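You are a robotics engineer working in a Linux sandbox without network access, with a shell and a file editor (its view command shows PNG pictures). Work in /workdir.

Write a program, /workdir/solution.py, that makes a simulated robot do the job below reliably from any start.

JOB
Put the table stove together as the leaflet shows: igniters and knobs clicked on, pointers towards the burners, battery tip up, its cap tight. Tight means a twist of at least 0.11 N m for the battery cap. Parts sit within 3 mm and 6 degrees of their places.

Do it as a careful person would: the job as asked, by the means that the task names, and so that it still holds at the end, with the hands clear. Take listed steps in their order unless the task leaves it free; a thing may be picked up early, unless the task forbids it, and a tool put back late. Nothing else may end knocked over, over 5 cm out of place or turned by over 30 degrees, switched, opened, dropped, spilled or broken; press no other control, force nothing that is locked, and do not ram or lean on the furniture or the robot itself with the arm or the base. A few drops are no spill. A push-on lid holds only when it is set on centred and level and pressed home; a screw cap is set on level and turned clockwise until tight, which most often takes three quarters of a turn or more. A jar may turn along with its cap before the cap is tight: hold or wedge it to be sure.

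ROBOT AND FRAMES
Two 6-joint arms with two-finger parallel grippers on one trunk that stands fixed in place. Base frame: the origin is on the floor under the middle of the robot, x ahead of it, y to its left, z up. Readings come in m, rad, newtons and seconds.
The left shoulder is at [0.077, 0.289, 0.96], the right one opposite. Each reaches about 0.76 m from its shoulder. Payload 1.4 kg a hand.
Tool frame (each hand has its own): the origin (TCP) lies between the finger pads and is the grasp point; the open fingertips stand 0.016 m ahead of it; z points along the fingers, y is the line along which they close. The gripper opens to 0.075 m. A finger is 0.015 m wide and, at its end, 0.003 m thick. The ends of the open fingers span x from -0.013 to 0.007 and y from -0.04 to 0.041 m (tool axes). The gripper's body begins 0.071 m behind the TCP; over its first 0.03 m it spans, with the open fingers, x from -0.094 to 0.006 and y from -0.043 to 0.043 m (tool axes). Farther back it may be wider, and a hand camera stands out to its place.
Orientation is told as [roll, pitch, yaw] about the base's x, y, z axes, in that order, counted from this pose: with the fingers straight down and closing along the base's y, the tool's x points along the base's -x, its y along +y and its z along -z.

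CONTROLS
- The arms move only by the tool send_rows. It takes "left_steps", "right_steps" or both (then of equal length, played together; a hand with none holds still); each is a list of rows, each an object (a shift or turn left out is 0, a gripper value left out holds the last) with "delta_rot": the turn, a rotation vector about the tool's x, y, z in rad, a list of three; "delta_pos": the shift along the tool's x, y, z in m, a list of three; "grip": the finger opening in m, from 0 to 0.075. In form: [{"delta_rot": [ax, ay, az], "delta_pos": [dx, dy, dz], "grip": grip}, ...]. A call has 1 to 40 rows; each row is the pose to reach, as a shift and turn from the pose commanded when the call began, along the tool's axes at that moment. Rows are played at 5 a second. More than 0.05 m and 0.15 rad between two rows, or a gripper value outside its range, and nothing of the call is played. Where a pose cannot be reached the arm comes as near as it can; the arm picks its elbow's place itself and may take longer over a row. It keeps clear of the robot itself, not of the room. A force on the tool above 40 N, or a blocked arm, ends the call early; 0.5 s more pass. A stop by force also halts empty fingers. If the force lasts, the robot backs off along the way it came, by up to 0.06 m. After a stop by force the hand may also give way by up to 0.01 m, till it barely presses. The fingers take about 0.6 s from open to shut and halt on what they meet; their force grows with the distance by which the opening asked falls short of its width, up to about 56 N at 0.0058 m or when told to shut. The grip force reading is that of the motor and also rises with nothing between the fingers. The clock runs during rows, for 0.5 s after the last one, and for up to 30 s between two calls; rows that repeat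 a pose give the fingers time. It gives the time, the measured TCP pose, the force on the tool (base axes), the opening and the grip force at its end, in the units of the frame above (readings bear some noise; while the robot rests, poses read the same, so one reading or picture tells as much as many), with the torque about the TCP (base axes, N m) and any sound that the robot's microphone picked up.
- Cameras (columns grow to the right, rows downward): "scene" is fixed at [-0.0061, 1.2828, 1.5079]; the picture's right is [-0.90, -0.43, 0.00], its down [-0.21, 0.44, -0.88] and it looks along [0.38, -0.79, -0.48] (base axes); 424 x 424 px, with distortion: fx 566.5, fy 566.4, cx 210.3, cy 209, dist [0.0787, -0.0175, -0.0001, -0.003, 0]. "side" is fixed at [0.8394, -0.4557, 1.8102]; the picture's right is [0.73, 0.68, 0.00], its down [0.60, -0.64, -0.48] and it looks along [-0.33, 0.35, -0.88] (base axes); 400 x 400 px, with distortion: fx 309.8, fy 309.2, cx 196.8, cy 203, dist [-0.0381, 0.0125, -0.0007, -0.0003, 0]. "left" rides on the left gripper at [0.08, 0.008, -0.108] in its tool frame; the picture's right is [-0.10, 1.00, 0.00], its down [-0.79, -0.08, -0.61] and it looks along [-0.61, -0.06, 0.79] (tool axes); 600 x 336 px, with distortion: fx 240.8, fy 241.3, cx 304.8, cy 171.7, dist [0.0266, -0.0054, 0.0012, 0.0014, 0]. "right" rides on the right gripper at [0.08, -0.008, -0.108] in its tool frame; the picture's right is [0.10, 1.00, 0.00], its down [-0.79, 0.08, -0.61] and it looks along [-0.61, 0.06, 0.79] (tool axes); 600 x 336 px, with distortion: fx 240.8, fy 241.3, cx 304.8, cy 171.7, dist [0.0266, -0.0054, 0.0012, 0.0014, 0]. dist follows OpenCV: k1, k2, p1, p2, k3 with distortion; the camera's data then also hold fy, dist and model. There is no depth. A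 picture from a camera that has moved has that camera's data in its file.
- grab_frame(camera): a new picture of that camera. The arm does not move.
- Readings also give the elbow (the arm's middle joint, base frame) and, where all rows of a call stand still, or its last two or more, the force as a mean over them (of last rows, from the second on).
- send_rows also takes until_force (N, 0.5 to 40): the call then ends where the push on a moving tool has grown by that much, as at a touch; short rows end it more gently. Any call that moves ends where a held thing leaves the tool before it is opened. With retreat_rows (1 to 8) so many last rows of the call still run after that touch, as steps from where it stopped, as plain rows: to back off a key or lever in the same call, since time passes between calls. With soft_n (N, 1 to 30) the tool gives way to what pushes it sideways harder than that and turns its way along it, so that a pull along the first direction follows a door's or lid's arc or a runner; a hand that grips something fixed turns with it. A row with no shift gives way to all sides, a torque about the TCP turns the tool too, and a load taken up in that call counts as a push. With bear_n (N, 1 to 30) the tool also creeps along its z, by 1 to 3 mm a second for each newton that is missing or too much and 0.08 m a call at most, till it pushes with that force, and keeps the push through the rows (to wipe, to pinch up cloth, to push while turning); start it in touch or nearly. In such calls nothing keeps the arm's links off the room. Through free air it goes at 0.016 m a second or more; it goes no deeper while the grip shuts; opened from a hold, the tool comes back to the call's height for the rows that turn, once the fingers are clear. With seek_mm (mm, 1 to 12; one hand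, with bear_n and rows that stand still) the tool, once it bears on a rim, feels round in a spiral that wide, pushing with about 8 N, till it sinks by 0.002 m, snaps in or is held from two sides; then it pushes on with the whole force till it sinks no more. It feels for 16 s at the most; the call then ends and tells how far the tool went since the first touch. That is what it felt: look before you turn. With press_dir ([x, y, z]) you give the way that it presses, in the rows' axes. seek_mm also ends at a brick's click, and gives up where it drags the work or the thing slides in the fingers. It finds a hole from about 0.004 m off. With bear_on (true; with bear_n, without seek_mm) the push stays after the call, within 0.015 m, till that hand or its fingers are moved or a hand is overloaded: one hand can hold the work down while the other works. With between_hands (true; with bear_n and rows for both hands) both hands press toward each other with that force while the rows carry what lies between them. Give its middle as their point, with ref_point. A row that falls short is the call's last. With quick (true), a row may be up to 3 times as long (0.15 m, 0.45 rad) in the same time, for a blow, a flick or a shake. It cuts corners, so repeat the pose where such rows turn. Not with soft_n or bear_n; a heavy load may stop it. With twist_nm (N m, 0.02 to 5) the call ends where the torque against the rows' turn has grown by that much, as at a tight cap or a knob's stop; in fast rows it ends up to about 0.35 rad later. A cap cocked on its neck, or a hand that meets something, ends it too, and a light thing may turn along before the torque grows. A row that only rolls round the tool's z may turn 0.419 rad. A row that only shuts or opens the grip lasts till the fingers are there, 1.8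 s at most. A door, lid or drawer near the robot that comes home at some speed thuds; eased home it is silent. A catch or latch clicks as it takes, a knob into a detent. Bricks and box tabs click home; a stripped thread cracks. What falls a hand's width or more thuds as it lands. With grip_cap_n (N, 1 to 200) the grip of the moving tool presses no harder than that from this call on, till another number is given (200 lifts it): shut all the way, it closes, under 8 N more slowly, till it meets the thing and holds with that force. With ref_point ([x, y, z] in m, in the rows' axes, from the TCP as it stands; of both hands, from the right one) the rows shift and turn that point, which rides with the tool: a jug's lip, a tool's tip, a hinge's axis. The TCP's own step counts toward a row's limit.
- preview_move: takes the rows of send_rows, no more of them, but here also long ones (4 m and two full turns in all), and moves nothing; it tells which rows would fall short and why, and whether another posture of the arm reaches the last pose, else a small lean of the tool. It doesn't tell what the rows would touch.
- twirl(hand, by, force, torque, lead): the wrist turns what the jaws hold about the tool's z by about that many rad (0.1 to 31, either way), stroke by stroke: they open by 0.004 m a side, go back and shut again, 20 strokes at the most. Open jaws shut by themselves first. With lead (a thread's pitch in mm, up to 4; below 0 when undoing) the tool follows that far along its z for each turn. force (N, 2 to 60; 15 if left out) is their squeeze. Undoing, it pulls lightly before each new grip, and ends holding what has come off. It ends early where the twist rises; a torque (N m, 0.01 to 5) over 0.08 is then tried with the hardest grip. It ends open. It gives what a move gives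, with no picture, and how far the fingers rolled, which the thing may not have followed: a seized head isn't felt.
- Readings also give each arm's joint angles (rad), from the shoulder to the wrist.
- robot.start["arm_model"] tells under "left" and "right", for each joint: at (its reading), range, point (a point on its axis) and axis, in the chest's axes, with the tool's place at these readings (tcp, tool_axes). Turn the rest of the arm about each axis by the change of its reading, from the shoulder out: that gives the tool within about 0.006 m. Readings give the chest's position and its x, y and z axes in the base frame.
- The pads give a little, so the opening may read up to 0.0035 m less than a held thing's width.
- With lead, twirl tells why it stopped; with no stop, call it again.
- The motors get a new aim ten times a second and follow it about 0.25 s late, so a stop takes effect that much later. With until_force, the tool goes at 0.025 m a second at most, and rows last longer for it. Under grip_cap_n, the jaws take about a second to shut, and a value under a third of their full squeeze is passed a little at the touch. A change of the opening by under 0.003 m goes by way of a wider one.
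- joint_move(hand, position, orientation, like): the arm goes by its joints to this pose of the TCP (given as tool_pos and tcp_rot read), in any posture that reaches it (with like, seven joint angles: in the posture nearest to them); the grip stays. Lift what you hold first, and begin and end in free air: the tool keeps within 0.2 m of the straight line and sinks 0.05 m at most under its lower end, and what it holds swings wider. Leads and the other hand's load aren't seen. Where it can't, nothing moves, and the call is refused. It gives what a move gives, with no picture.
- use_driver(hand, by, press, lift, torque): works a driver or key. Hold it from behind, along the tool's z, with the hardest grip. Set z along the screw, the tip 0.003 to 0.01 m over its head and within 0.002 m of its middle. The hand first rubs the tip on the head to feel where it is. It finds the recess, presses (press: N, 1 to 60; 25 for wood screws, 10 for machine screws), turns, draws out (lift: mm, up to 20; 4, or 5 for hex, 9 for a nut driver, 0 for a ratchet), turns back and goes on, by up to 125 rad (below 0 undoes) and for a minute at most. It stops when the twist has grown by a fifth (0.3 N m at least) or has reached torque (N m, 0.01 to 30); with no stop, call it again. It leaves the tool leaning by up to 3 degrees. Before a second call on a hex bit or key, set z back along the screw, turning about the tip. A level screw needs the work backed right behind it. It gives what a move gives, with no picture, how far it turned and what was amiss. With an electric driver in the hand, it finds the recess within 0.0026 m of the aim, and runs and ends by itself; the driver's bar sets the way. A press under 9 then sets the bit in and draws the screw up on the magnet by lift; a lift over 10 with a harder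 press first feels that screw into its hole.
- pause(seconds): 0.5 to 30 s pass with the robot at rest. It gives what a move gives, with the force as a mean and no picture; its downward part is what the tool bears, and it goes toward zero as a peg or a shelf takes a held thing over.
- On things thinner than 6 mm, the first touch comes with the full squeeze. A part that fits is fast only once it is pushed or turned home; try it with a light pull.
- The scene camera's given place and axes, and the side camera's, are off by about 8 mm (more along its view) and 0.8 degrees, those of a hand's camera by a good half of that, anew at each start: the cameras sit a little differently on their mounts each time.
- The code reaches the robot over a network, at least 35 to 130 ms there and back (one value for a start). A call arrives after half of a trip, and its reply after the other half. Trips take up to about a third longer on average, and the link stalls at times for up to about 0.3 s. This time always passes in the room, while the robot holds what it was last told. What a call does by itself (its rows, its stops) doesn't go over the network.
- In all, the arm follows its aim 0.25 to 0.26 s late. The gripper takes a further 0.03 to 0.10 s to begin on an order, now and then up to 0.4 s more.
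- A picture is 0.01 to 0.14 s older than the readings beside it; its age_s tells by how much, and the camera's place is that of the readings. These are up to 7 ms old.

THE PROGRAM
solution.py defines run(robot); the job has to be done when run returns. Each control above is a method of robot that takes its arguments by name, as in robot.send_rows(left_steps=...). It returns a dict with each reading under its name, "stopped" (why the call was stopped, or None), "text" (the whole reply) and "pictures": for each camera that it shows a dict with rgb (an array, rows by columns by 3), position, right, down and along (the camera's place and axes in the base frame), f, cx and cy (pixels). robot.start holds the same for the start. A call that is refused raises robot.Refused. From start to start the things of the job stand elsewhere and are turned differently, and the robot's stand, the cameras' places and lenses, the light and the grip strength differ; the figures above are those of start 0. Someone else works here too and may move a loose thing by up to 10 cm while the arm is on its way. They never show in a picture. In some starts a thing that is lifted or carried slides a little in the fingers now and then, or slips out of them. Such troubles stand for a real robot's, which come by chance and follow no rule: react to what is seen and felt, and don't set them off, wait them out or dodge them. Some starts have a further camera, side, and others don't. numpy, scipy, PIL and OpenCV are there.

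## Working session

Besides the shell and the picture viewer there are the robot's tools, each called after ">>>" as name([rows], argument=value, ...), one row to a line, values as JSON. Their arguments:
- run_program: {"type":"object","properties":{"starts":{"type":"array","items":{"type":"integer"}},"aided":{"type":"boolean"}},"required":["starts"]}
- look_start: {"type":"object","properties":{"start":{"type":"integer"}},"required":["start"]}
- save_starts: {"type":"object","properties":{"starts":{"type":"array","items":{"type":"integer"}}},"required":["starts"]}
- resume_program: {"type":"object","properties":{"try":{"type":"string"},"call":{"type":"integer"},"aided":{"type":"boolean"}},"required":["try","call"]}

Start 0 reads:
time: 0.0
left_tool_pos: [0.3141, 0.1133, 0.9917]
left_tcp_rot: [0.002, -0.005, -0.016]
left_ft_force: [-0.5, 0.2, 0.4]
left_moment: [0.01, 0.01, -0.01]
left_finger_gap: 0.0749
left_grasp_force: 0.0
left_joint angles: [0.564, 0.307, 0.0, 1.422, 1.408, 1.574, 0.548]
left_elbow: [0.1442, 0.247, 1.2126]
right_tool_pos: [0.2402, -0.4851, 1.0139]
right_tcp_rot: [-0.007, 0.019, -0.012]
right_ft_force: [-0.9, 0.5, -0.2]
right_moment: [0.0, -0.01, 0.01]
right_finger_gap: 0.0749
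right_grasp_force: 0.0
right_joint angles: [-0.682, 0.089, 0.0, 1.602, 1.463, 1.588, -0.668]
right_elbow: [0.0935, -0.3256, 1.2232]
chest position: [-0.0001, 0.0001, 0.9599]
chest axes: [[1.0, 0.0, 0.0], [0.0, 1.0, 0.0], [0.0, 0.0, 1.0]]
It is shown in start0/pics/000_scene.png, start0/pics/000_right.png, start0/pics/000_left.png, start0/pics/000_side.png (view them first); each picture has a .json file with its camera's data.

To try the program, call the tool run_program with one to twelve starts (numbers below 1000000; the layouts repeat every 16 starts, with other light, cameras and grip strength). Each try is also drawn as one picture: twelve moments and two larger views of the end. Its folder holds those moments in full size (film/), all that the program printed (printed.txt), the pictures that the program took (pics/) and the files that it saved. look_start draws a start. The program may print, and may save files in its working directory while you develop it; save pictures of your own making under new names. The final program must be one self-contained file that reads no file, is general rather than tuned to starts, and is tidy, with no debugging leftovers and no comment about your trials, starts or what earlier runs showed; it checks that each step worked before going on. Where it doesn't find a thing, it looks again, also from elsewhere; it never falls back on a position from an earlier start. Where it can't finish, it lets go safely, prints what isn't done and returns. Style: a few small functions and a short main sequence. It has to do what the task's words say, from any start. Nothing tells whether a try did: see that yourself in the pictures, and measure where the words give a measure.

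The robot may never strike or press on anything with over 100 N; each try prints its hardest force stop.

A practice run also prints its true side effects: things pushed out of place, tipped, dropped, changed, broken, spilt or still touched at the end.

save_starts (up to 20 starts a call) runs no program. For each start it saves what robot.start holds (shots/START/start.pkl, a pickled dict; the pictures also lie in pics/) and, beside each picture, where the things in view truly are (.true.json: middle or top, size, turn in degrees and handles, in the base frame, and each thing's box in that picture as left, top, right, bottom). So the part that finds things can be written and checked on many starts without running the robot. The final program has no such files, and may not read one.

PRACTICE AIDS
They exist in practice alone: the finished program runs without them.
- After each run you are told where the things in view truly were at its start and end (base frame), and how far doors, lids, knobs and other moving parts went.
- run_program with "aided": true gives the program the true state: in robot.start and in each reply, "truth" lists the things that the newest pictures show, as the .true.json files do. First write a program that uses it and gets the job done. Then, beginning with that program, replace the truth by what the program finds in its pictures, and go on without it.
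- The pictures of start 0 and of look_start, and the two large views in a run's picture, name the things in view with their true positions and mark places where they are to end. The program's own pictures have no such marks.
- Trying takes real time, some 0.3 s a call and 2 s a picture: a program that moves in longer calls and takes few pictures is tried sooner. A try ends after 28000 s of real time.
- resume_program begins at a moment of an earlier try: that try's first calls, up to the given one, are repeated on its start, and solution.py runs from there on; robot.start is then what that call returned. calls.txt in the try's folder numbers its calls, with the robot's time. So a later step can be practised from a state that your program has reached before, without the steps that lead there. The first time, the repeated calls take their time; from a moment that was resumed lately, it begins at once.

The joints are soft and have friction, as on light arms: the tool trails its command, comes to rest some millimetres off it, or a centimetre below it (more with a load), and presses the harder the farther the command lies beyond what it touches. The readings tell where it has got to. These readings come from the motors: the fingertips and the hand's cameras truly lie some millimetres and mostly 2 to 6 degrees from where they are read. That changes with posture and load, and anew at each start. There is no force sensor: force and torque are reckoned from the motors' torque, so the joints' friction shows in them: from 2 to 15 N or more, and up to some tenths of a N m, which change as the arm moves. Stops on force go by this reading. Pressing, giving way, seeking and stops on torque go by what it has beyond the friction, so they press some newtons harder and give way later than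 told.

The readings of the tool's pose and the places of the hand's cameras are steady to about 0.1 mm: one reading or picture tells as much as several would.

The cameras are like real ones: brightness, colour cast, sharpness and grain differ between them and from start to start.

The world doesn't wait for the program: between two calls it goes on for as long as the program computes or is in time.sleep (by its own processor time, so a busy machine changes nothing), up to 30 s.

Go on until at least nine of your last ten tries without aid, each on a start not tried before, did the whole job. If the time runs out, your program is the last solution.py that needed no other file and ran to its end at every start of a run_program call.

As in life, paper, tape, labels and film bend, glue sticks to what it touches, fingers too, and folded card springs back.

```bash
cd /workdir && ls -laR . | head -50 && cat start0/pics/*.json; nproc; free -g; python3 -c "import numpy, scipy, cv2, PIL, sys; print(sys.version, numpy.__version__, scipy.__version__, cv2.__version__, PIL.__version__)"; pip list 2>/dev/null
```

```text
.:
total 16
drwxr-xr-x  4 agent agent 4096 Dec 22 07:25 .
drwxr-xr-x 22 root  root  4096 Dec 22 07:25 ..
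drwxr-xr-x  2 agent agent 4096 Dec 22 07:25 pics
drwxr-xr-x  3 agent agent 4096 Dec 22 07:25 start0

./pics:
total 8
drwxr-xr-x 2 agent agent 4096 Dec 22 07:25 .
drwxr-xr-x 4 agent agent 4096 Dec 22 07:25 ..

./start0:
total 12
drwxr-xr-x 3 agent agent 4096 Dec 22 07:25 .
drwxr-xr-x 4 agent agent 4096 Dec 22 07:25 ..
drwxr-xr-x 2 agent agent 4096 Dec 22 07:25 pics

./start0/pics:
total 1068
drwxr-xr-x 2 agent agent   4096 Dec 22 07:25 .
drwxr-xr-x 3 agent agent   4096 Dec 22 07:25 ..
-rw-r--r-- 1 agent agent    277 Jan  1  1970 000_left.json
-rw-r--r-- 1 agent agent 285486 Jan  1  1970 000_left.png
-rw-r--r-- 1 agent agent    277 Jan  1  1970 000_right.json
-rw-r--r-- 1 agent agent 246120 Jan  1  1970 000_right.png
-rw-r--r-- 1 agent agent    277 Jan  1  1970 000_scene.json
-rw-r--r-- 1 agent agent 268601 Jan  1  1970 000_scene.png
-rw-r--r-- 1 agent agent    277 Jan  1  1970 000_side.json
-rw-r--r-- 1 agent agent 259004 Jan  1  1970 000_side.png
{"position": [0.2328, 0.1218, 1.0992], "right": [0.1127, 0.9936, 0.0029], "down": [0.7826, -0.0905, 0.6159], "along": [0.6122, -0.0671, -0.7878], "f": 240.8, "cx": 304.8, "cy": 171.7, "fy": 241.3, "dist": [0.0266, -0.0054, 0.0012, 0.0014, 0], "model": "radial", "age_s": 0.042}{"position": [0.1629, -0.4906, 1.124], "right": [-0.0858, 0.9963, -0.0039], "down": [0.7993, 0.0711, 0.5966], "along": [0.5947, 0.0481, -0.8025], "f": 240.8, "cx": 304.8, "cy": 171.7, "fy": 241.3, "dist": [0.0266, -0.0054, 0.0012, 0.0014, 0], "model": "radial", "age_s": 0.045}{"position": [-0.0061, 1.2828, 1.5079], "right": [-0.9004, -0.435, 0.0], "down": [-0.2105, 0.4356, -0.8752], "along": [0.3807, -0.788, -0.4838], "f": 566.5, "cx": 210.3, "cy": 209.0, "fy": 566.4, "dist": [0.0787, -0.0175, -0.0001, -0.003, 0], "model": "radial", "age_s": 0.081}{"position":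 [0.8394, -0.4557, 1.8102], "right": [0.7295, 0.684, 0.0], "down": [0.5993, -0.6392, -0.4818], "along": [-0.3296, 0.3515, -0.8763], "f": 309.8, "cx": 196.8, "cy": 203.0, "fy": 309.2, "dist": [-0.0381, 0.0125, -0.0007, -0.0003, 0], "model": "radial", "age_s": 0.067}2
               total        used        free      shared  buff/cache   available
Mem:               3           0           3           0           0           3
Swap:              0           0           0
3.13.15 (main, Aug  5 2026, 12:25:43) [GCC 15.3.0] 2.3.5 1.16.1 4.12.0 12.3.0
```

View /workdir/start0/pics/000_scene.png

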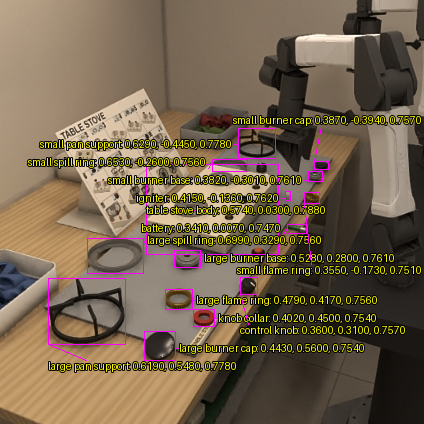

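View /workdir/start0/pics/000_right.png

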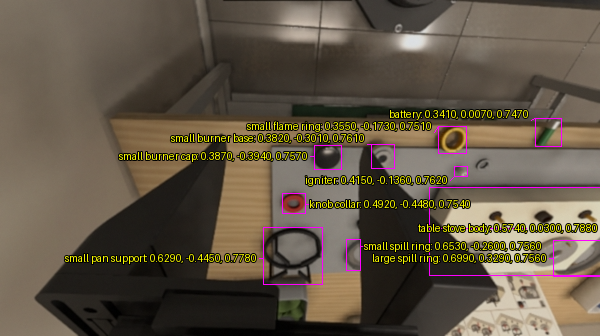

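View /workdir/start0/pics/000_left.png

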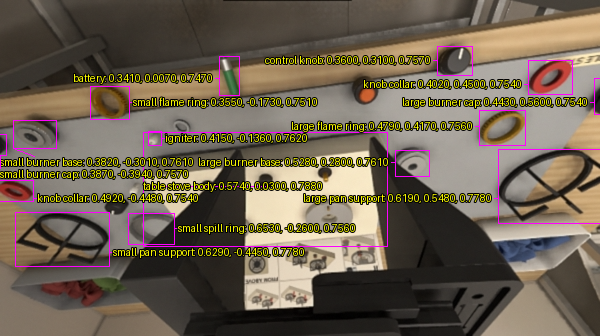

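View /workdir/start0/pics/000_side.png

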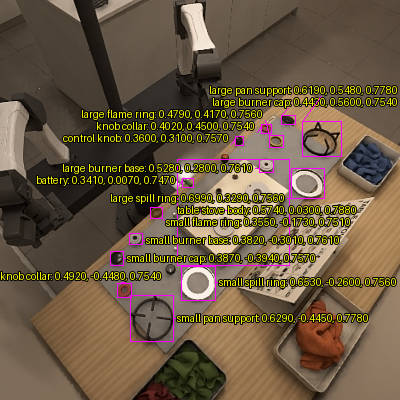

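>>> save_starts(starts=[0,1,2,3,4,5,6,7,8,9,10,11,12,13,14,15])

```text
shots/0: start.pkl, pics/000_scene.true.json, pics/000_right.true.json, pics/000_left.true.json, pics/000_side.true.json
shots/1: start.pkl, pics/000_scene.true.json, pics/000_right.true.json, pics/000_left.true.json, pics/000_side.true.json
shots/2: start.pkl, pics/000_scene.true.json, pics/000_right.true.json, pics/000_left.true.json, pics/000_side.true.json
shots/3: start.pkl, pics/000_scene.true.json, pics/000_right.true.json, pics/000_left.true.json, pics/000_side.true.json
shots/4: start.pkl, pics/000_scene.true.json, pics/000_right.true.json, pics/000_left.true.json, pics/000_side.true.json
shots/5: start.pkl, pics/000_scene.true.json, pics/000_right.true.json, pics/000_left.true.json, pics/000_side.true.json
shots/6: start.pkl, pics/000_scene.true.json, pics/000_right.true.json, pics/000_left.true.json, pics/000_side.true.json
shots/7: start.pkl, pics/000_scene.true.json, pics/000_right.true.json, pics/000_left.true.json, pics/000_side.true.json
shots/8: start.pkl, pics/000_scene.true.json, pics/000_right.true.json, pics/000_left.true.json, pics/000_side.true.json
shots/9: start.pkl, pics/000_scene.true.json, pics/000_right.true.json, pics/000_left.true.json, pics/000_side.true.json
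shots/10: start.pkl, pics/000_scene.true.json, pics/000_right.true.json, pics/000_left.true.json, pics/000_side.true.json
shots/11: start.pkl, pics/000_scene.true.json, pics/000_right.true.json, pics/000_left.true.json, pics/000_side.true.json
shots/12: start.pkl, pics/000_scene.true.json, pics/000_right.true.json, pics/000_left.true.json, pics/000_side.true.json
shots/13: start.pkl, pics/000_scene.true.json, pics/000_right.true.json, pics/000_left.true.json, pics/000_side.true.json
shots/14: start.pkl, pics/000_scene.true.json, pics/000_right.true.json, pics/000_left.true.json, pics/000_side.true.json
shots/15: start.pkl, pics/000_scene.true.json, pics/000_right.true.json, pics/000_left.true.json, pics/000_side.true.json
```

```bash
cd /workdir && ls -la shots/0 shots/0/pics; for c in scene right left side; do echo $c; cat shots/0/pics/000_$c.true.json; echo; done; python3 -c "
import pickle
d=pickle.load(open('shots/0/start.pkl','rb'))
for k,v in d.items():
    if k=='pictures':
        for c,p in v.items(): print(c,{a:(b if a!='rgb' else b.shape) for a,b in p.items()})
    else: print(k,repr(v))
"
```

```text
shots/0:
total 2196
drwxr-xr-x  3 agent agent    4096 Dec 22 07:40 .
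drwxr-xr-x 18 agent agent    4096 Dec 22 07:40 ..
drwxr-xr-x  2 agent agent    4096 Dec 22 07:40 pics
-rw-r--r--  1 agent agent 2234399 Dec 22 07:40 start.pkl

shots/0/pics:
total 1016
drwxr-xr-x 2 agent agent   4096 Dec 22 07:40 .
drwxr-xr-x 3 agent agent   4096 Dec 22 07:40 ..
-rw-r--r-- 1 agent agent    277 Jan  1  1970 000_left.json
-rw-r--r-- 1 agent agent 262687 Jan  1  1970 000_left.png
-rw-r--r-- 1 agent agent   2783 Jan  1  1970 000_left.true.json
-rw-r--r-- 1 agent agent    277 Jan  1  1970 000_right.json
-rw-r--r-- 1 agent agent 235725 Jan  1  1970 000_right.png
-rw-r--r-- 1 agent agent   2655 Jan  1  1970 000_right.true.json
-rw-r--r-- 1 agent agent    277 Jan  1  1970 000_scene.json
-rw-r--r-- 1 agent agent 250859 Jan  1  1970 000_scene.png
-rw-r--r-- 1 agent agent   2798 Jan  1  1970 000_scene.true.json
-rw-r--r-- 1 agent agent    277 Jan  1  1970 000_side.json
-rw-r--r-- 1 agent agent 241574 Jan  1  1970 000_side.png
-rw-r--r-- 1 agent agent   2800 Jan  1  1970 000_side.true.json
scene
{"time_s": 0.0, "things": [{"name": "table stove body", "centre": [0.574, 0.03, 0.788], "size": [0.38, 0.238, 0.076], "yaw": -90.0, "tilt": 0, "foot_top_z": [0.75, 0.826], "box": [146, 164, 278, 254]}, {"name": "large spill ring", "centre": [0.699, 0.329, 0.756], "size": [0.132, 0.132, 0.013], "yaw": -10.0, "tilt": 0, "foot_top_z": [0.75, 0.763], "box": [87, 238, 143, 273]}, {"name": "large burner base", "centre": [0.528, 0.28, 0.761], "size": [0.058, 0.058, 0.022], "yaw": -90.0, "tilt": 0, "foot_top_z": [0.75, 0.772], "box": [174, 250, 200, 267]}, {"name": "large flame ring", "centre": [0.479, 0.417, 0.756], "size": [0.058, 0.058, 0.012], "yaw": 6.0, "tilt": 0, "foot_top_z": [0.75, 0.762], "box": [165, 289, 192, 309]}, {"name": "large burner cap", "centre": [0.443, 0.56, 0.754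], "size": [0.06, 0.06, 0.014], "yaw": -104.0, "tilt": 20, "foot_top_z": [0.735, 0.772], "box": [144, 331, 175, 360]}, {"name": "large pan support", "centre": [0.619, 0.548, 0.778], "size": [0.147, 0.147, 0.056], "yaw": -85.0, "tilt": 0, "foot_top_z": [0.75, 0.806], "box": [48, 278, 125, 344]}, {"name": "knob collar", "centre": [0.402, 0.45, 0.754], "size": [0.044, 0.044, 0.009], "yaw": 43.0, "tilt": 0, "foot_top_z": [0.75, 0.759], "box": [193, 309, 214, 326]}, {"name": "small spill ring", "centre": [0.653, -0.26, 0.756], "size": [0.116, 0.116, 0.013], "yaw": -90.0, "tilt": 0, "foot_top_z": [0.75, 0.763], "box": [212, 159, 247, 171]}, {"name": "small burner base", "centre": [0.382, -0.301, 0.761], "size": [0.044, 0.044, 0.022], "yaw": 6.0, "tilt": 0, "foot_top_z": [0.75, 0.772], "box": [308, 171, 322, 181]}, {"name": "small flame ring", "centre": [0.355, -0.173, 0.751], "size": [0.044, 0.044, 0.012], "yaw": -103.0, "tilt": 15, "foot_top_z": [0.739, 0.764], "box": [304, 192, 319, 203]}, {"name": "small burner cap", "centre": [0.387, -0.394, 0.757], "size": [0.046, 0.046, 0.014], "yaw": 25.0, "tilt": 0, "foot_top_z": [0.75, 0.764], "box": [314, 161, 328, 169]}, {"name": "small pan support", "centre": [0.629, -0.445, 0.778], "size": [0.131, 0.131, 0.056], "yaw": 81.0, "tilt": 0, "foot_top_z": [0.75, 0.806], "box": [238, 128, 275, 158]}, {"name": "knob collar", "centre": [0.492, -0.448, 0.754], "size": [0.044, 0.044, 0.009], "yaw": 52.0, "tilt": 0, "foot_top_z": [0.75, 0.759]}, {"name": "battery", "centre": [0.341, 0.007, 0.747], "size": [0.014, 0.014, 0.05], "yaw": -91.0, "tilt": 90, "foot_top_z": [0.739, 0.755], "box": [287, 224, 306, 233]}, {"name": "igniter", "centre": [0.415, -0.136, 0.762], "size": [0.012, 0.012, 0.025], "yaw": -139.0, "tilt": 0, "foot_top_z": [0.75, 0.775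], "box": [285, 191, 290, 200]}, {"name": "control knob", "centre": [0.36, 0.31, 0.757], "size": [0.034, 0.034, 0.022], "yaw": 80.0, "tilt": 22, "foot_top_z": [0.739, 0.774], "box": [240, 277, 257, 294]}]}
right
{"time_s": 0.0, "things": [{"name": "table stove body", "centre": [0.574, 0.03, 0.788], "size": [0.38, 0.238, 0.076], "yaw": -90.0, "tilt": 0, "foot_top_z": [0.75, 0.826], "box": [429, 187, 623, 275]}, {"name": "large spill ring", "centre": [0.699, 0.329, 0.756], "size": [0.132, 0.132, 0.013], "yaw": -10.0, "tilt": 0, "foot_top_z": [0.75, 0.763], "box": [553, 240, 610, 276]}, {"name": "large burner base", "centre": [0.528, 0.28, 0.761], "size": [0.058, 0.058, 0.022], "yaw": -90.0, "tilt": 0, "foot_top_z": [0.75, 0.772]}, {"name": "large flame ring", "centre": [0.479, 0.417, 0.756], "size": [0.058, 0.058, 0.012], "yaw": 6.0, "tilt": 0, "foot_top_z": [0.75, 0.762]}, {"name": "large burner cap", "centre": [0.443, 0.56, 0.754], "size": [0.06, 0.06, 0.014], "yaw": -104.0, "tilt": 20, "foot_top_z": [0.735, 0.772]}, {"name": "large pan support", "centre": [0.619, 0.548, 0.778], "size": [0.147, 0.147, 0.056], "yaw": -85.0, "tilt": 0, "foot_top_z": [0.75, 0.806]}, {"name": "knob collar", "centre": [0.402, 0.45, 0.754], "size": [0.044, 0.044, 0.009], "yaw": 43.0, "tilt": 0, "foot_top_z": [0.75, 0.759]}, {"name": "small spill ring", "centre": [0.653, -0.26, 0.756], "size": [0.116, 0.116, 0.013], "yaw": -90.0, "tilt": 0, "foot_top_z": [0.75, 0.763], "box": [346, 239, 360, 270]}, {"name": "small burner base", "centre": [0.382, -0.301, 0.761], "size": [0.044, 0.044, 0.022], "yaw": 6.0, "tilt": 0, "foot_top_z": [0.75, 0.772], "box": [371, 144, 394, 168]}, {"name": "small flame ring", "centre": [0.355, -0.173, 0.751], "size": [0.044, 0.044, 0.012], "yaw": -103.0, "tilt": 15, "foot_top_z":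 [0.739, 0.764], "box": [438, 126, 466, 153]}, {"name": "small burner cap", "centre": [0.387, -0.394, 0.757], "size": [0.046, 0.046, 0.014], "yaw": 25.0, "tilt": 0, "foot_top_z": [0.75, 0.764], "box": [314, 145, 341, 169]}, {"name": "small pan support", "centre": [0.629, -0.445, 0.778], "size": [0.131, 0.131, 0.056], "yaw": 81.0, "tilt": 0, "foot_top_z": [0.75, 0.806], "box": [263, 227, 322, 284]}, {"name": "knob collar", "centre": [0.492, -0.448, 0.754], "size": [0.044, 0.044, 0.009], "yaw": 52.0, "tilt": 0, "foot_top_z": [0.75, 0.759], "box": [282, 193, 305, 213]}, {"name": "battery", "centre": [0.341, 0.007, 0.747], "size": [0.014, 0.014, 0.05], "yaw": -91.0, "tilt": 90, "foot_top_z": [0.739, 0.755], "box": [535, 118, 561, 146]}, {"name": "igniter", "centre": [0.415, -0.136, 0.762], "size": [0.012, 0.012, 0.025], "yaw": -139.0, "tilt": 0, "foot_top_z": [0.75, 0.775], "box": [454, 166, 467, 176]}, {"name": "control knob", "centre": [0.36, 0.31, 0.757], "size": [0.034, 0.034, 0.022], "yaw": 80.0, "tilt": 22, "foot_top_z": [0.739, 0.774]}]}
left
{"time_s": 0.0, "things": [{"name": "table stove body", "centre": [0.574, 0.03, 0.788], "size": [0.38, 0.238, 0.076], "yaw": -90.0, "tilt": 0, "foot_top_z": [0.75, 0.826], "box": [143, 132, 387, 246]}, {"name": "large spill ring", "centre": [0.699, 0.329, 0.756], "size": [0.132, 0.132, 0.013], "yaw": -10.0, "tilt": 0, "foot_top_z": [0.75, 0.763]}, {"name": "large burner base", "centre": [0.528, 0.28, 0.761], "size": [0.058, 0.058, 0.022], "yaw": -90.0, "tilt": 0, "foot_top_z": [0.75, 0.772], "box": [395, 150, 429, 176]}, {"name": "large flame ring", "centre": [0.479, 0.417, 0.756], "size": [0.058, 0.058, 0.012], "yaw": 6.0, "tilt": 0, "foot_top_z": [0.75, 0.762], "box": [479, 110, 525, 145]}, {"name": "large burner cap", "centre":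 [0.443, 0.56, 0.754], "size": [0.06, 0.06, 0.014], "yaw": -104.0, "tilt": 20, "foot_top_z": [0.735, 0.772], "box": [594, 78, 622, 114]}, {"name": "large pan support", "centre": [0.619, 0.548, 0.778], "size": [0.147, 0.147, 0.056], "yaw": -85.0, "tilt": 0, "foot_top_z": [0.75, 0.806], "box": [498, 149, 617, 223]}, {"name": "knob collar", "centre": [0.402, 0.45, 0.754], "size": [0.044, 0.044, 0.009], "yaw": 43.0, "tilt": 0, "foot_top_z": [0.75, 0.759], "box": [528, 60, 572, 94]}, {"name": "small spill ring", "centre": [0.653, -0.26, 0.756], "size": [0.116, 0.116, 0.013], "yaw": -90.0, "tilt": 0, "foot_top_z": [0.75, 0.763], "box": [128, 213, 174, 244]}, {"name": "small burner base", "centre": [0.382, -0.301, 0.761], "size": [0.044, 0.044, 0.022], "yaw": 6.0, "tilt": 0, "foot_top_z": [0.75, 0.772], "box": [13, 120, 56, 148]}, {"name": "small flame ring", "centre": [0.355, -0.173, 0.751], "size": [0.044, 0.044, 0.012], "yaw": -103.0, "tilt": 15, "foot_top_z": [0.739, 0.764], "box": [90, 86, 129, 119]}, {"name": "small burner cap", "centre": [0.387, -0.394, 0.757], "size": [0.046, 0.046, 0.014], "yaw": 25.0, "tilt": 0, "foot_top_z": [0.75, 0.764], "box": [-9, 134, 6, 155]}, {"name": "small pan support", "centre": [0.629, -0.445, 0.778], "size": [0.131, 0.131, 0.056], "yaw": 81.0, "tilt": 0, "foot_top_z": [0.75, 0.806], "box": [15, 212, 109, 266]}, {"name": "knob collar", "centre": [0.492, -0.448, 0.754], "size": [0.044, 0.044, 0.009], "yaw": 52.0, "tilt": 0, "foot_top_z": [0.75, 0.759], "box": [-2, 180, 33, 201]}, {"name": "battery", "centre": [0.341, 0.007, 0.747], "size": [0.014, 0.014, 0.05], "yaw": -91.0, "tilt": 90, "foot_top_z": [0.739, 0.755], "box": [219, 56, 239, 95]}, {"name": "igniter", "centre": [0.415, -0.136, 0.762], "size": [0.012, 0.012, 0.025], "yaw": -139.0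, "tilt": 0, "foot_top_z": [0.75, 0.775], "box": [148, 131, 161, 145]}, {"name": "control knob", "centre": [0.36, 0.31, 0.757], "size": [0.034, 0.034, 0.022], "yaw": 80.0, "tilt": 22, "foot_top_z": [0.739, 0.774], "box": [437, 46, 472, 75]}]}
side
{"time_s": 0.0, "things": [{"name": "table stove body", "centre": [0.574, 0.03, 0.788], "size": [0.38, 0.238, 0.076], "yaw": -90.0, "tilt": 0, "foot_top_z": [0.75, 0.826], "box": [177, 159, 289, 265]}, {"name": "large spill ring", "centre": [0.699, 0.329, 0.756], "size": [0.132, 0.132, 0.013], "yaw": -10.0, "tilt": 0, "foot_top_z": [0.75, 0.763], "box": [291, 168, 324, 198]}, {"name": "large burner base", "centre": [0.528, 0.28, 0.761], "size": [0.058, 0.058, 0.022], "yaw": -90.0, "tilt": 0, "foot_top_z": [0.75, 0.772], "box": [259, 159, 273, 172]}, {"name": "large flame ring", "centre": [0.479, 0.417, 0.756], "size": [0.058, 0.058, 0.012], "yaw": 6.0, "tilt": 0, "foot_top_z": [0.75, 0.762], "box": [269, 135, 283, 147]}, {"name": "large burner cap", "centre": [0.443, 0.56, 0.754], "size": [0.06, 0.06, 0.014], "yaw": -104.0, "tilt": 20, "foot_top_z": [0.735, 0.772], "box": [281, 115, 295, 124]}, {"name": "large pan support", "centre": [0.619, 0.548, 0.778], "size": [0.147, 0.147, 0.056], "yaw": -85.0, "tilt": 0, "foot_top_z": [0.75, 0.806], "box": [302, 121, 341, 156]}, {"name": "knob collar", "centre": [0.402, 0.45, 0.754], "size": [0.044, 0.044, 0.009], "yaw": 43.0, "tilt": 0, "foot_top_z": [0.75, 0.759], "box": [261, 124, 271, 133]}, {"name": "small spill ring", "centre": [0.653, -0.26, 0.756], "size": [0.116, 0.116, 0.013], "yaw": -90.0, "tilt": 0, "foot_top_z": [0.75, 0.763], "box": [181, 266, 215, 300]}, {"name": "small burner base", "centre": [0.382, -0.301, 0.761], "size": [0.044, 0.044, 0.022], "yaw": 6.0, "tilt": 0, "foot_top_z":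 [0.75, 0.772], "box": [129, 233, 142, 244]}, {"name": "small flame ring", "centre": [0.355, -0.173, 0.751], "size": [0.044, 0.044, 0.012], "yaw": -103.0, "tilt": 15, "foot_top_z": [0.739, 0.764], "box": [150, 207, 162, 218]}, {"name": "small burner cap", "centre": [0.387, -0.394, 0.757], "size": [0.046, 0.046, 0.014], "yaw": 25.0, "tilt": 0, "foot_top_z": [0.75, 0.764], "box": [110, 251, 123, 265]}, {"name": "small pan support", "centre": [0.629, -0.445, 0.778], "size": [0.131, 0.131, 0.056], "yaw": 81.0, "tilt": 0, "foot_top_z": [0.75, 0.806], "box": [130, 295, 173, 341]}, {"name": "knob collar", "centre": [0.492, -0.448, 0.754], "size": [0.044, 0.044, 0.009], "yaw": 52.0, "tilt": 0, "foot_top_z": [0.75, 0.759], "box": [117, 283, 131, 297]}, {"name": "battery", "centre": [0.341, 0.007, 0.747], "size": [0.014, 0.014, 0.05], "yaw": -91.0, "tilt": 90, "foot_top_z": [0.739, 0.755], "box": [182, 178, 193, 187]}, {"name": "igniter", "centre": [0.415, -0.136, 0.762], "size": [0.012, 0.012, 0.025], "yaw": -139.0, "tilt": 0, "foot_top_z": [0.75, 0.775]}, {"name": "control knob", "centre": [0.36, 0.31, 0.757], "size": [0.034, 0.034, 0.022], "yaw": 80.0, "tilt": 22, "foot_top_z": [0.739, 0.774], "box": [235, 136, 243, 145]}]}
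stopped None
text 'time: 0.0\nleft_tool_pos: [0.3141, 0.1133, 0.9917]\nleft_tcp_rot: [0.002, -0.005, -0.016]\nleft_ft_force: [-0.5, 0.2, 0.4]\nleft_moment: [0.01, 0.01, -0.01]\nleft_finger_gap: 0.0749\nleft_grasp_force: 0.0\nleft_joint angles: [0.564, 0.307, 0.0, 1.422, 1.408, 1.574, 0.548]\nleft_elbow: [0.1442, 0.247, 1.2126]\nright_tool_pos: [0.2402, -0.4851, 1.0139]\nright_tcp_rot: [-0.007, 0.019, -0.012]\nright_ft_force: [-0.9, 0.5, -0.2]\nright_moment: [0.0, -0.01, 0.01]\nright_finger_gap: 0.0749\nright_grasp_force: 0.0\nright_joint angles: [-0.682, 0.089, 0.0, 1.602, 1.463, 1.588, -0.668]\nright_elbow: [0.0935, -0.3256, 1.2232]\nchest position: [-0.0001, 0.0001, 0.9599]\nchest axes: [[1.0, 0.0, 0.0], [0.0, 1.0, 0.0], [0.0, 0.0, 1.0]]'
time 0.0
left_tool_pos [0.3141, 0.1133, 0.9917]
left_tcp_rot [0.002, -0.005, -0.016]
left_ft_force [-0.5, 0.2, 0.4]
left_moment [0.01, 0.01, -0.01]
left_finger_gap 0.0749
left_grasp_force 0.0
left_joint angles [0.564, 0.307, 0.0, 1.422, 1.408, 1.574, 0.548]
left_elbow [0.1442, 0.247, 1.2126]
right_tool_pos [0.2402, -0.4851, 1.0139]
right_tcp_rot [-0.007, 0.019, -0.012]
right_ft_force [-0.9, 0.5, -0.2]
right_moment [0.0, -0.01, 0.01]
right_finger_gap 0.0749
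right_grasp_force 0.0
right_joint angles [-0.682, 0.089, 0.0, 1.602, 1.463, 1.588, -0.668]
right_elbow [0.0935, -0.3256, 1.2232]
chest position [-0.0001, 0.0001, 0.9599]
chest axes [[1.0, 0.0, 0.0], [0.0, 1.0, 0.0], [0.0, 0.0, 1.0]]
scene {'position': array([-0.0061,  1.2828,  1.5079]), 'right': array([-0.9004, -0.435 ,  0.    ]), 'down': array([-0.2105,  0.4356, -0.8752]), 'along': array([ 0.3807, -0.788 , -0.4838]), 'f': 566.5, 'cx': 210.3, 'cy': 209.0, 'fy': 566.4, 'dist': array([ 0.0787, -0.0175, -0.0001, -0.003 ,  0.    ]), 'model': 'radial', 'age_s': 0.081, 'rgb': (424, 424, 3)}
right {'position': array([ 0.1629, -0.4906,  1.124 ]), 'right': array([-0.0858,  0.9963, -0.0039]), 'down': array([0.7993, 0.0711, 0.5966]), 'along': array([ 0.5947,  0.0481, -0.8025]), 'f': 240.8, 'cx': 304.8, 'cy': 171.7, 'fy': 241.3, 'dist': array([ 0.0266, -0.0054,  0.0012,  0.0014,  0.    ]), 'model': 'radial', 'age_s': 0.045, 'rgb': (336, 600, 3)}
left {'position': array([0.2328, 0.1218, 1.0992]), 'right': array([0.1127, 0.9936, 0.0029]), 'down': array([ 0.7826, -0.0905,  0.6159]), 'along': array([ 0.6122, -0.0671, -0.7878]), 'f': 240.8, 'cx': 304.8, 'cy': 171.7, 'fy': 241.3, 'dist': array([ 0.0266, -0.0054,  0.0012,  0.0014,  0.    ]), 'model': 'radial', 'age_s': 0.042, 'rgb': (336, 600, 3)}
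side {'position': array([ 0.8394, -0.4557,  1.8102]), 'right': array([0.7295, 0.684 , 0.    ]), 'down': array([ 0.5993, -0.6392, -0.4818]), 'along': array([-0.3296,  0.3515, -0.8763]), 'f': 309.8, 'cx': 196.8, 'cy': 203.0, 'fy': 309.2, 'dist': array([-0.0381,  0.0125, -0.0007, -0.0003,  0.    ]), 'model': 'radial', 'age_s': 0.067, 'rgb': (400, 400, 3)}
arm_model {'left': {'at': [0.56304, 0.30718, 0.0, 1.42192, 1.40918, 1.57464, 0.54734], 'range': [[-2.58309, 3.01942], [-1.53589, 2.05949], [0.0, 0.0], [0.03491, 3.05433], [-1.53589, 1.53589], [0.03491, 3.10669], [-2.05949, 2.05949]], 'point': [[0.06, 0.3, -0.0409], [0.0769, 0.2893, 0.0], [0.0769, 0.2893, 0.0], [0.1444, 0.2467, 0.2516], [0.357, 0.1125, 0.2723], [0.3906, 0.0913, 0.1984], [0.3574, 0.1124, 0.163]], 'axis': [[0.0, 0.0, -1.0], [0.5338, 0.8456, 0.0], [0.0, 0.0, 0.0], [0.5338, 0.8456, 0.0], [0.5338, 0.8456, 0.0], [0.8456, -0.5338, 0.0034], [-0.0049, -0.0014, 1.0]], 'slides': [False, False, False, False, False, False, False], 'tcp': [0.314, 0.1133, 0.0318], 'tool_axes': [[-0.9999, 0.0157, -0.0049], [0.0157, 0.9999, 0.0015], [0.0049, 0.0014, -1.0]]}, 'right': {'at': [-0.68173, 0.08814, 0.0, 1.60169, 1.46259, 1.58773, -0.66933], 'range': [[-2.58309, 3.01942], [-1.53589, 2.05949], [0.0, 0.0], [0.03491, 3.05433], [-1.53589, 1.53589], [0.03491, 3.10669], [-2.05949, 2.05949]], 'point': [[0.06, -0.3, -0.0409], [0.0755, -0.3126, 0.0], [0.0755, -0.3126, 0.0], [0.0936, -0.3272, 0.263], [0.288, -0.485, 0.2934], [0.3181, -0.5094, 0.219], [0.2867, -0.4847, 0.1842]], 'axis': [[0.0, 0.0, 1.0], [0.6301, 0.7765, 0.0], [0.0, 0.0, 0.0], [0.6301, 0.7765, 0.0], [0.6301, 0.7765, 0.0], [-0.7765, 0.63, 0.0109], [-0.0191, -0.0062, -0.9998]], 'slides': [False, False, False, False, False, False, False], 'tcp': [0.2402, -0.485, 0.054], 'tool_axes':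 [[-0.9997, 0.0123, 0.019], [0.0122, 0.9999, -0.0065], [-0.0191, -0.0062, -0.9998]]}}
```

```bash
cd /workdir && mkdir -p v && python3 -c "
import cv2
for c in ['scene','left','right','side']:
    im=cv2.imread(f'shots/0/pics/000_{c}.png')
    cv2.imwrite(f'v/s0_{c}.png',cv2.resize(im,None,fx=3,fy=3,interpolation=cv2.INTER_CUBIC))
"
```

```text
(no output)
```

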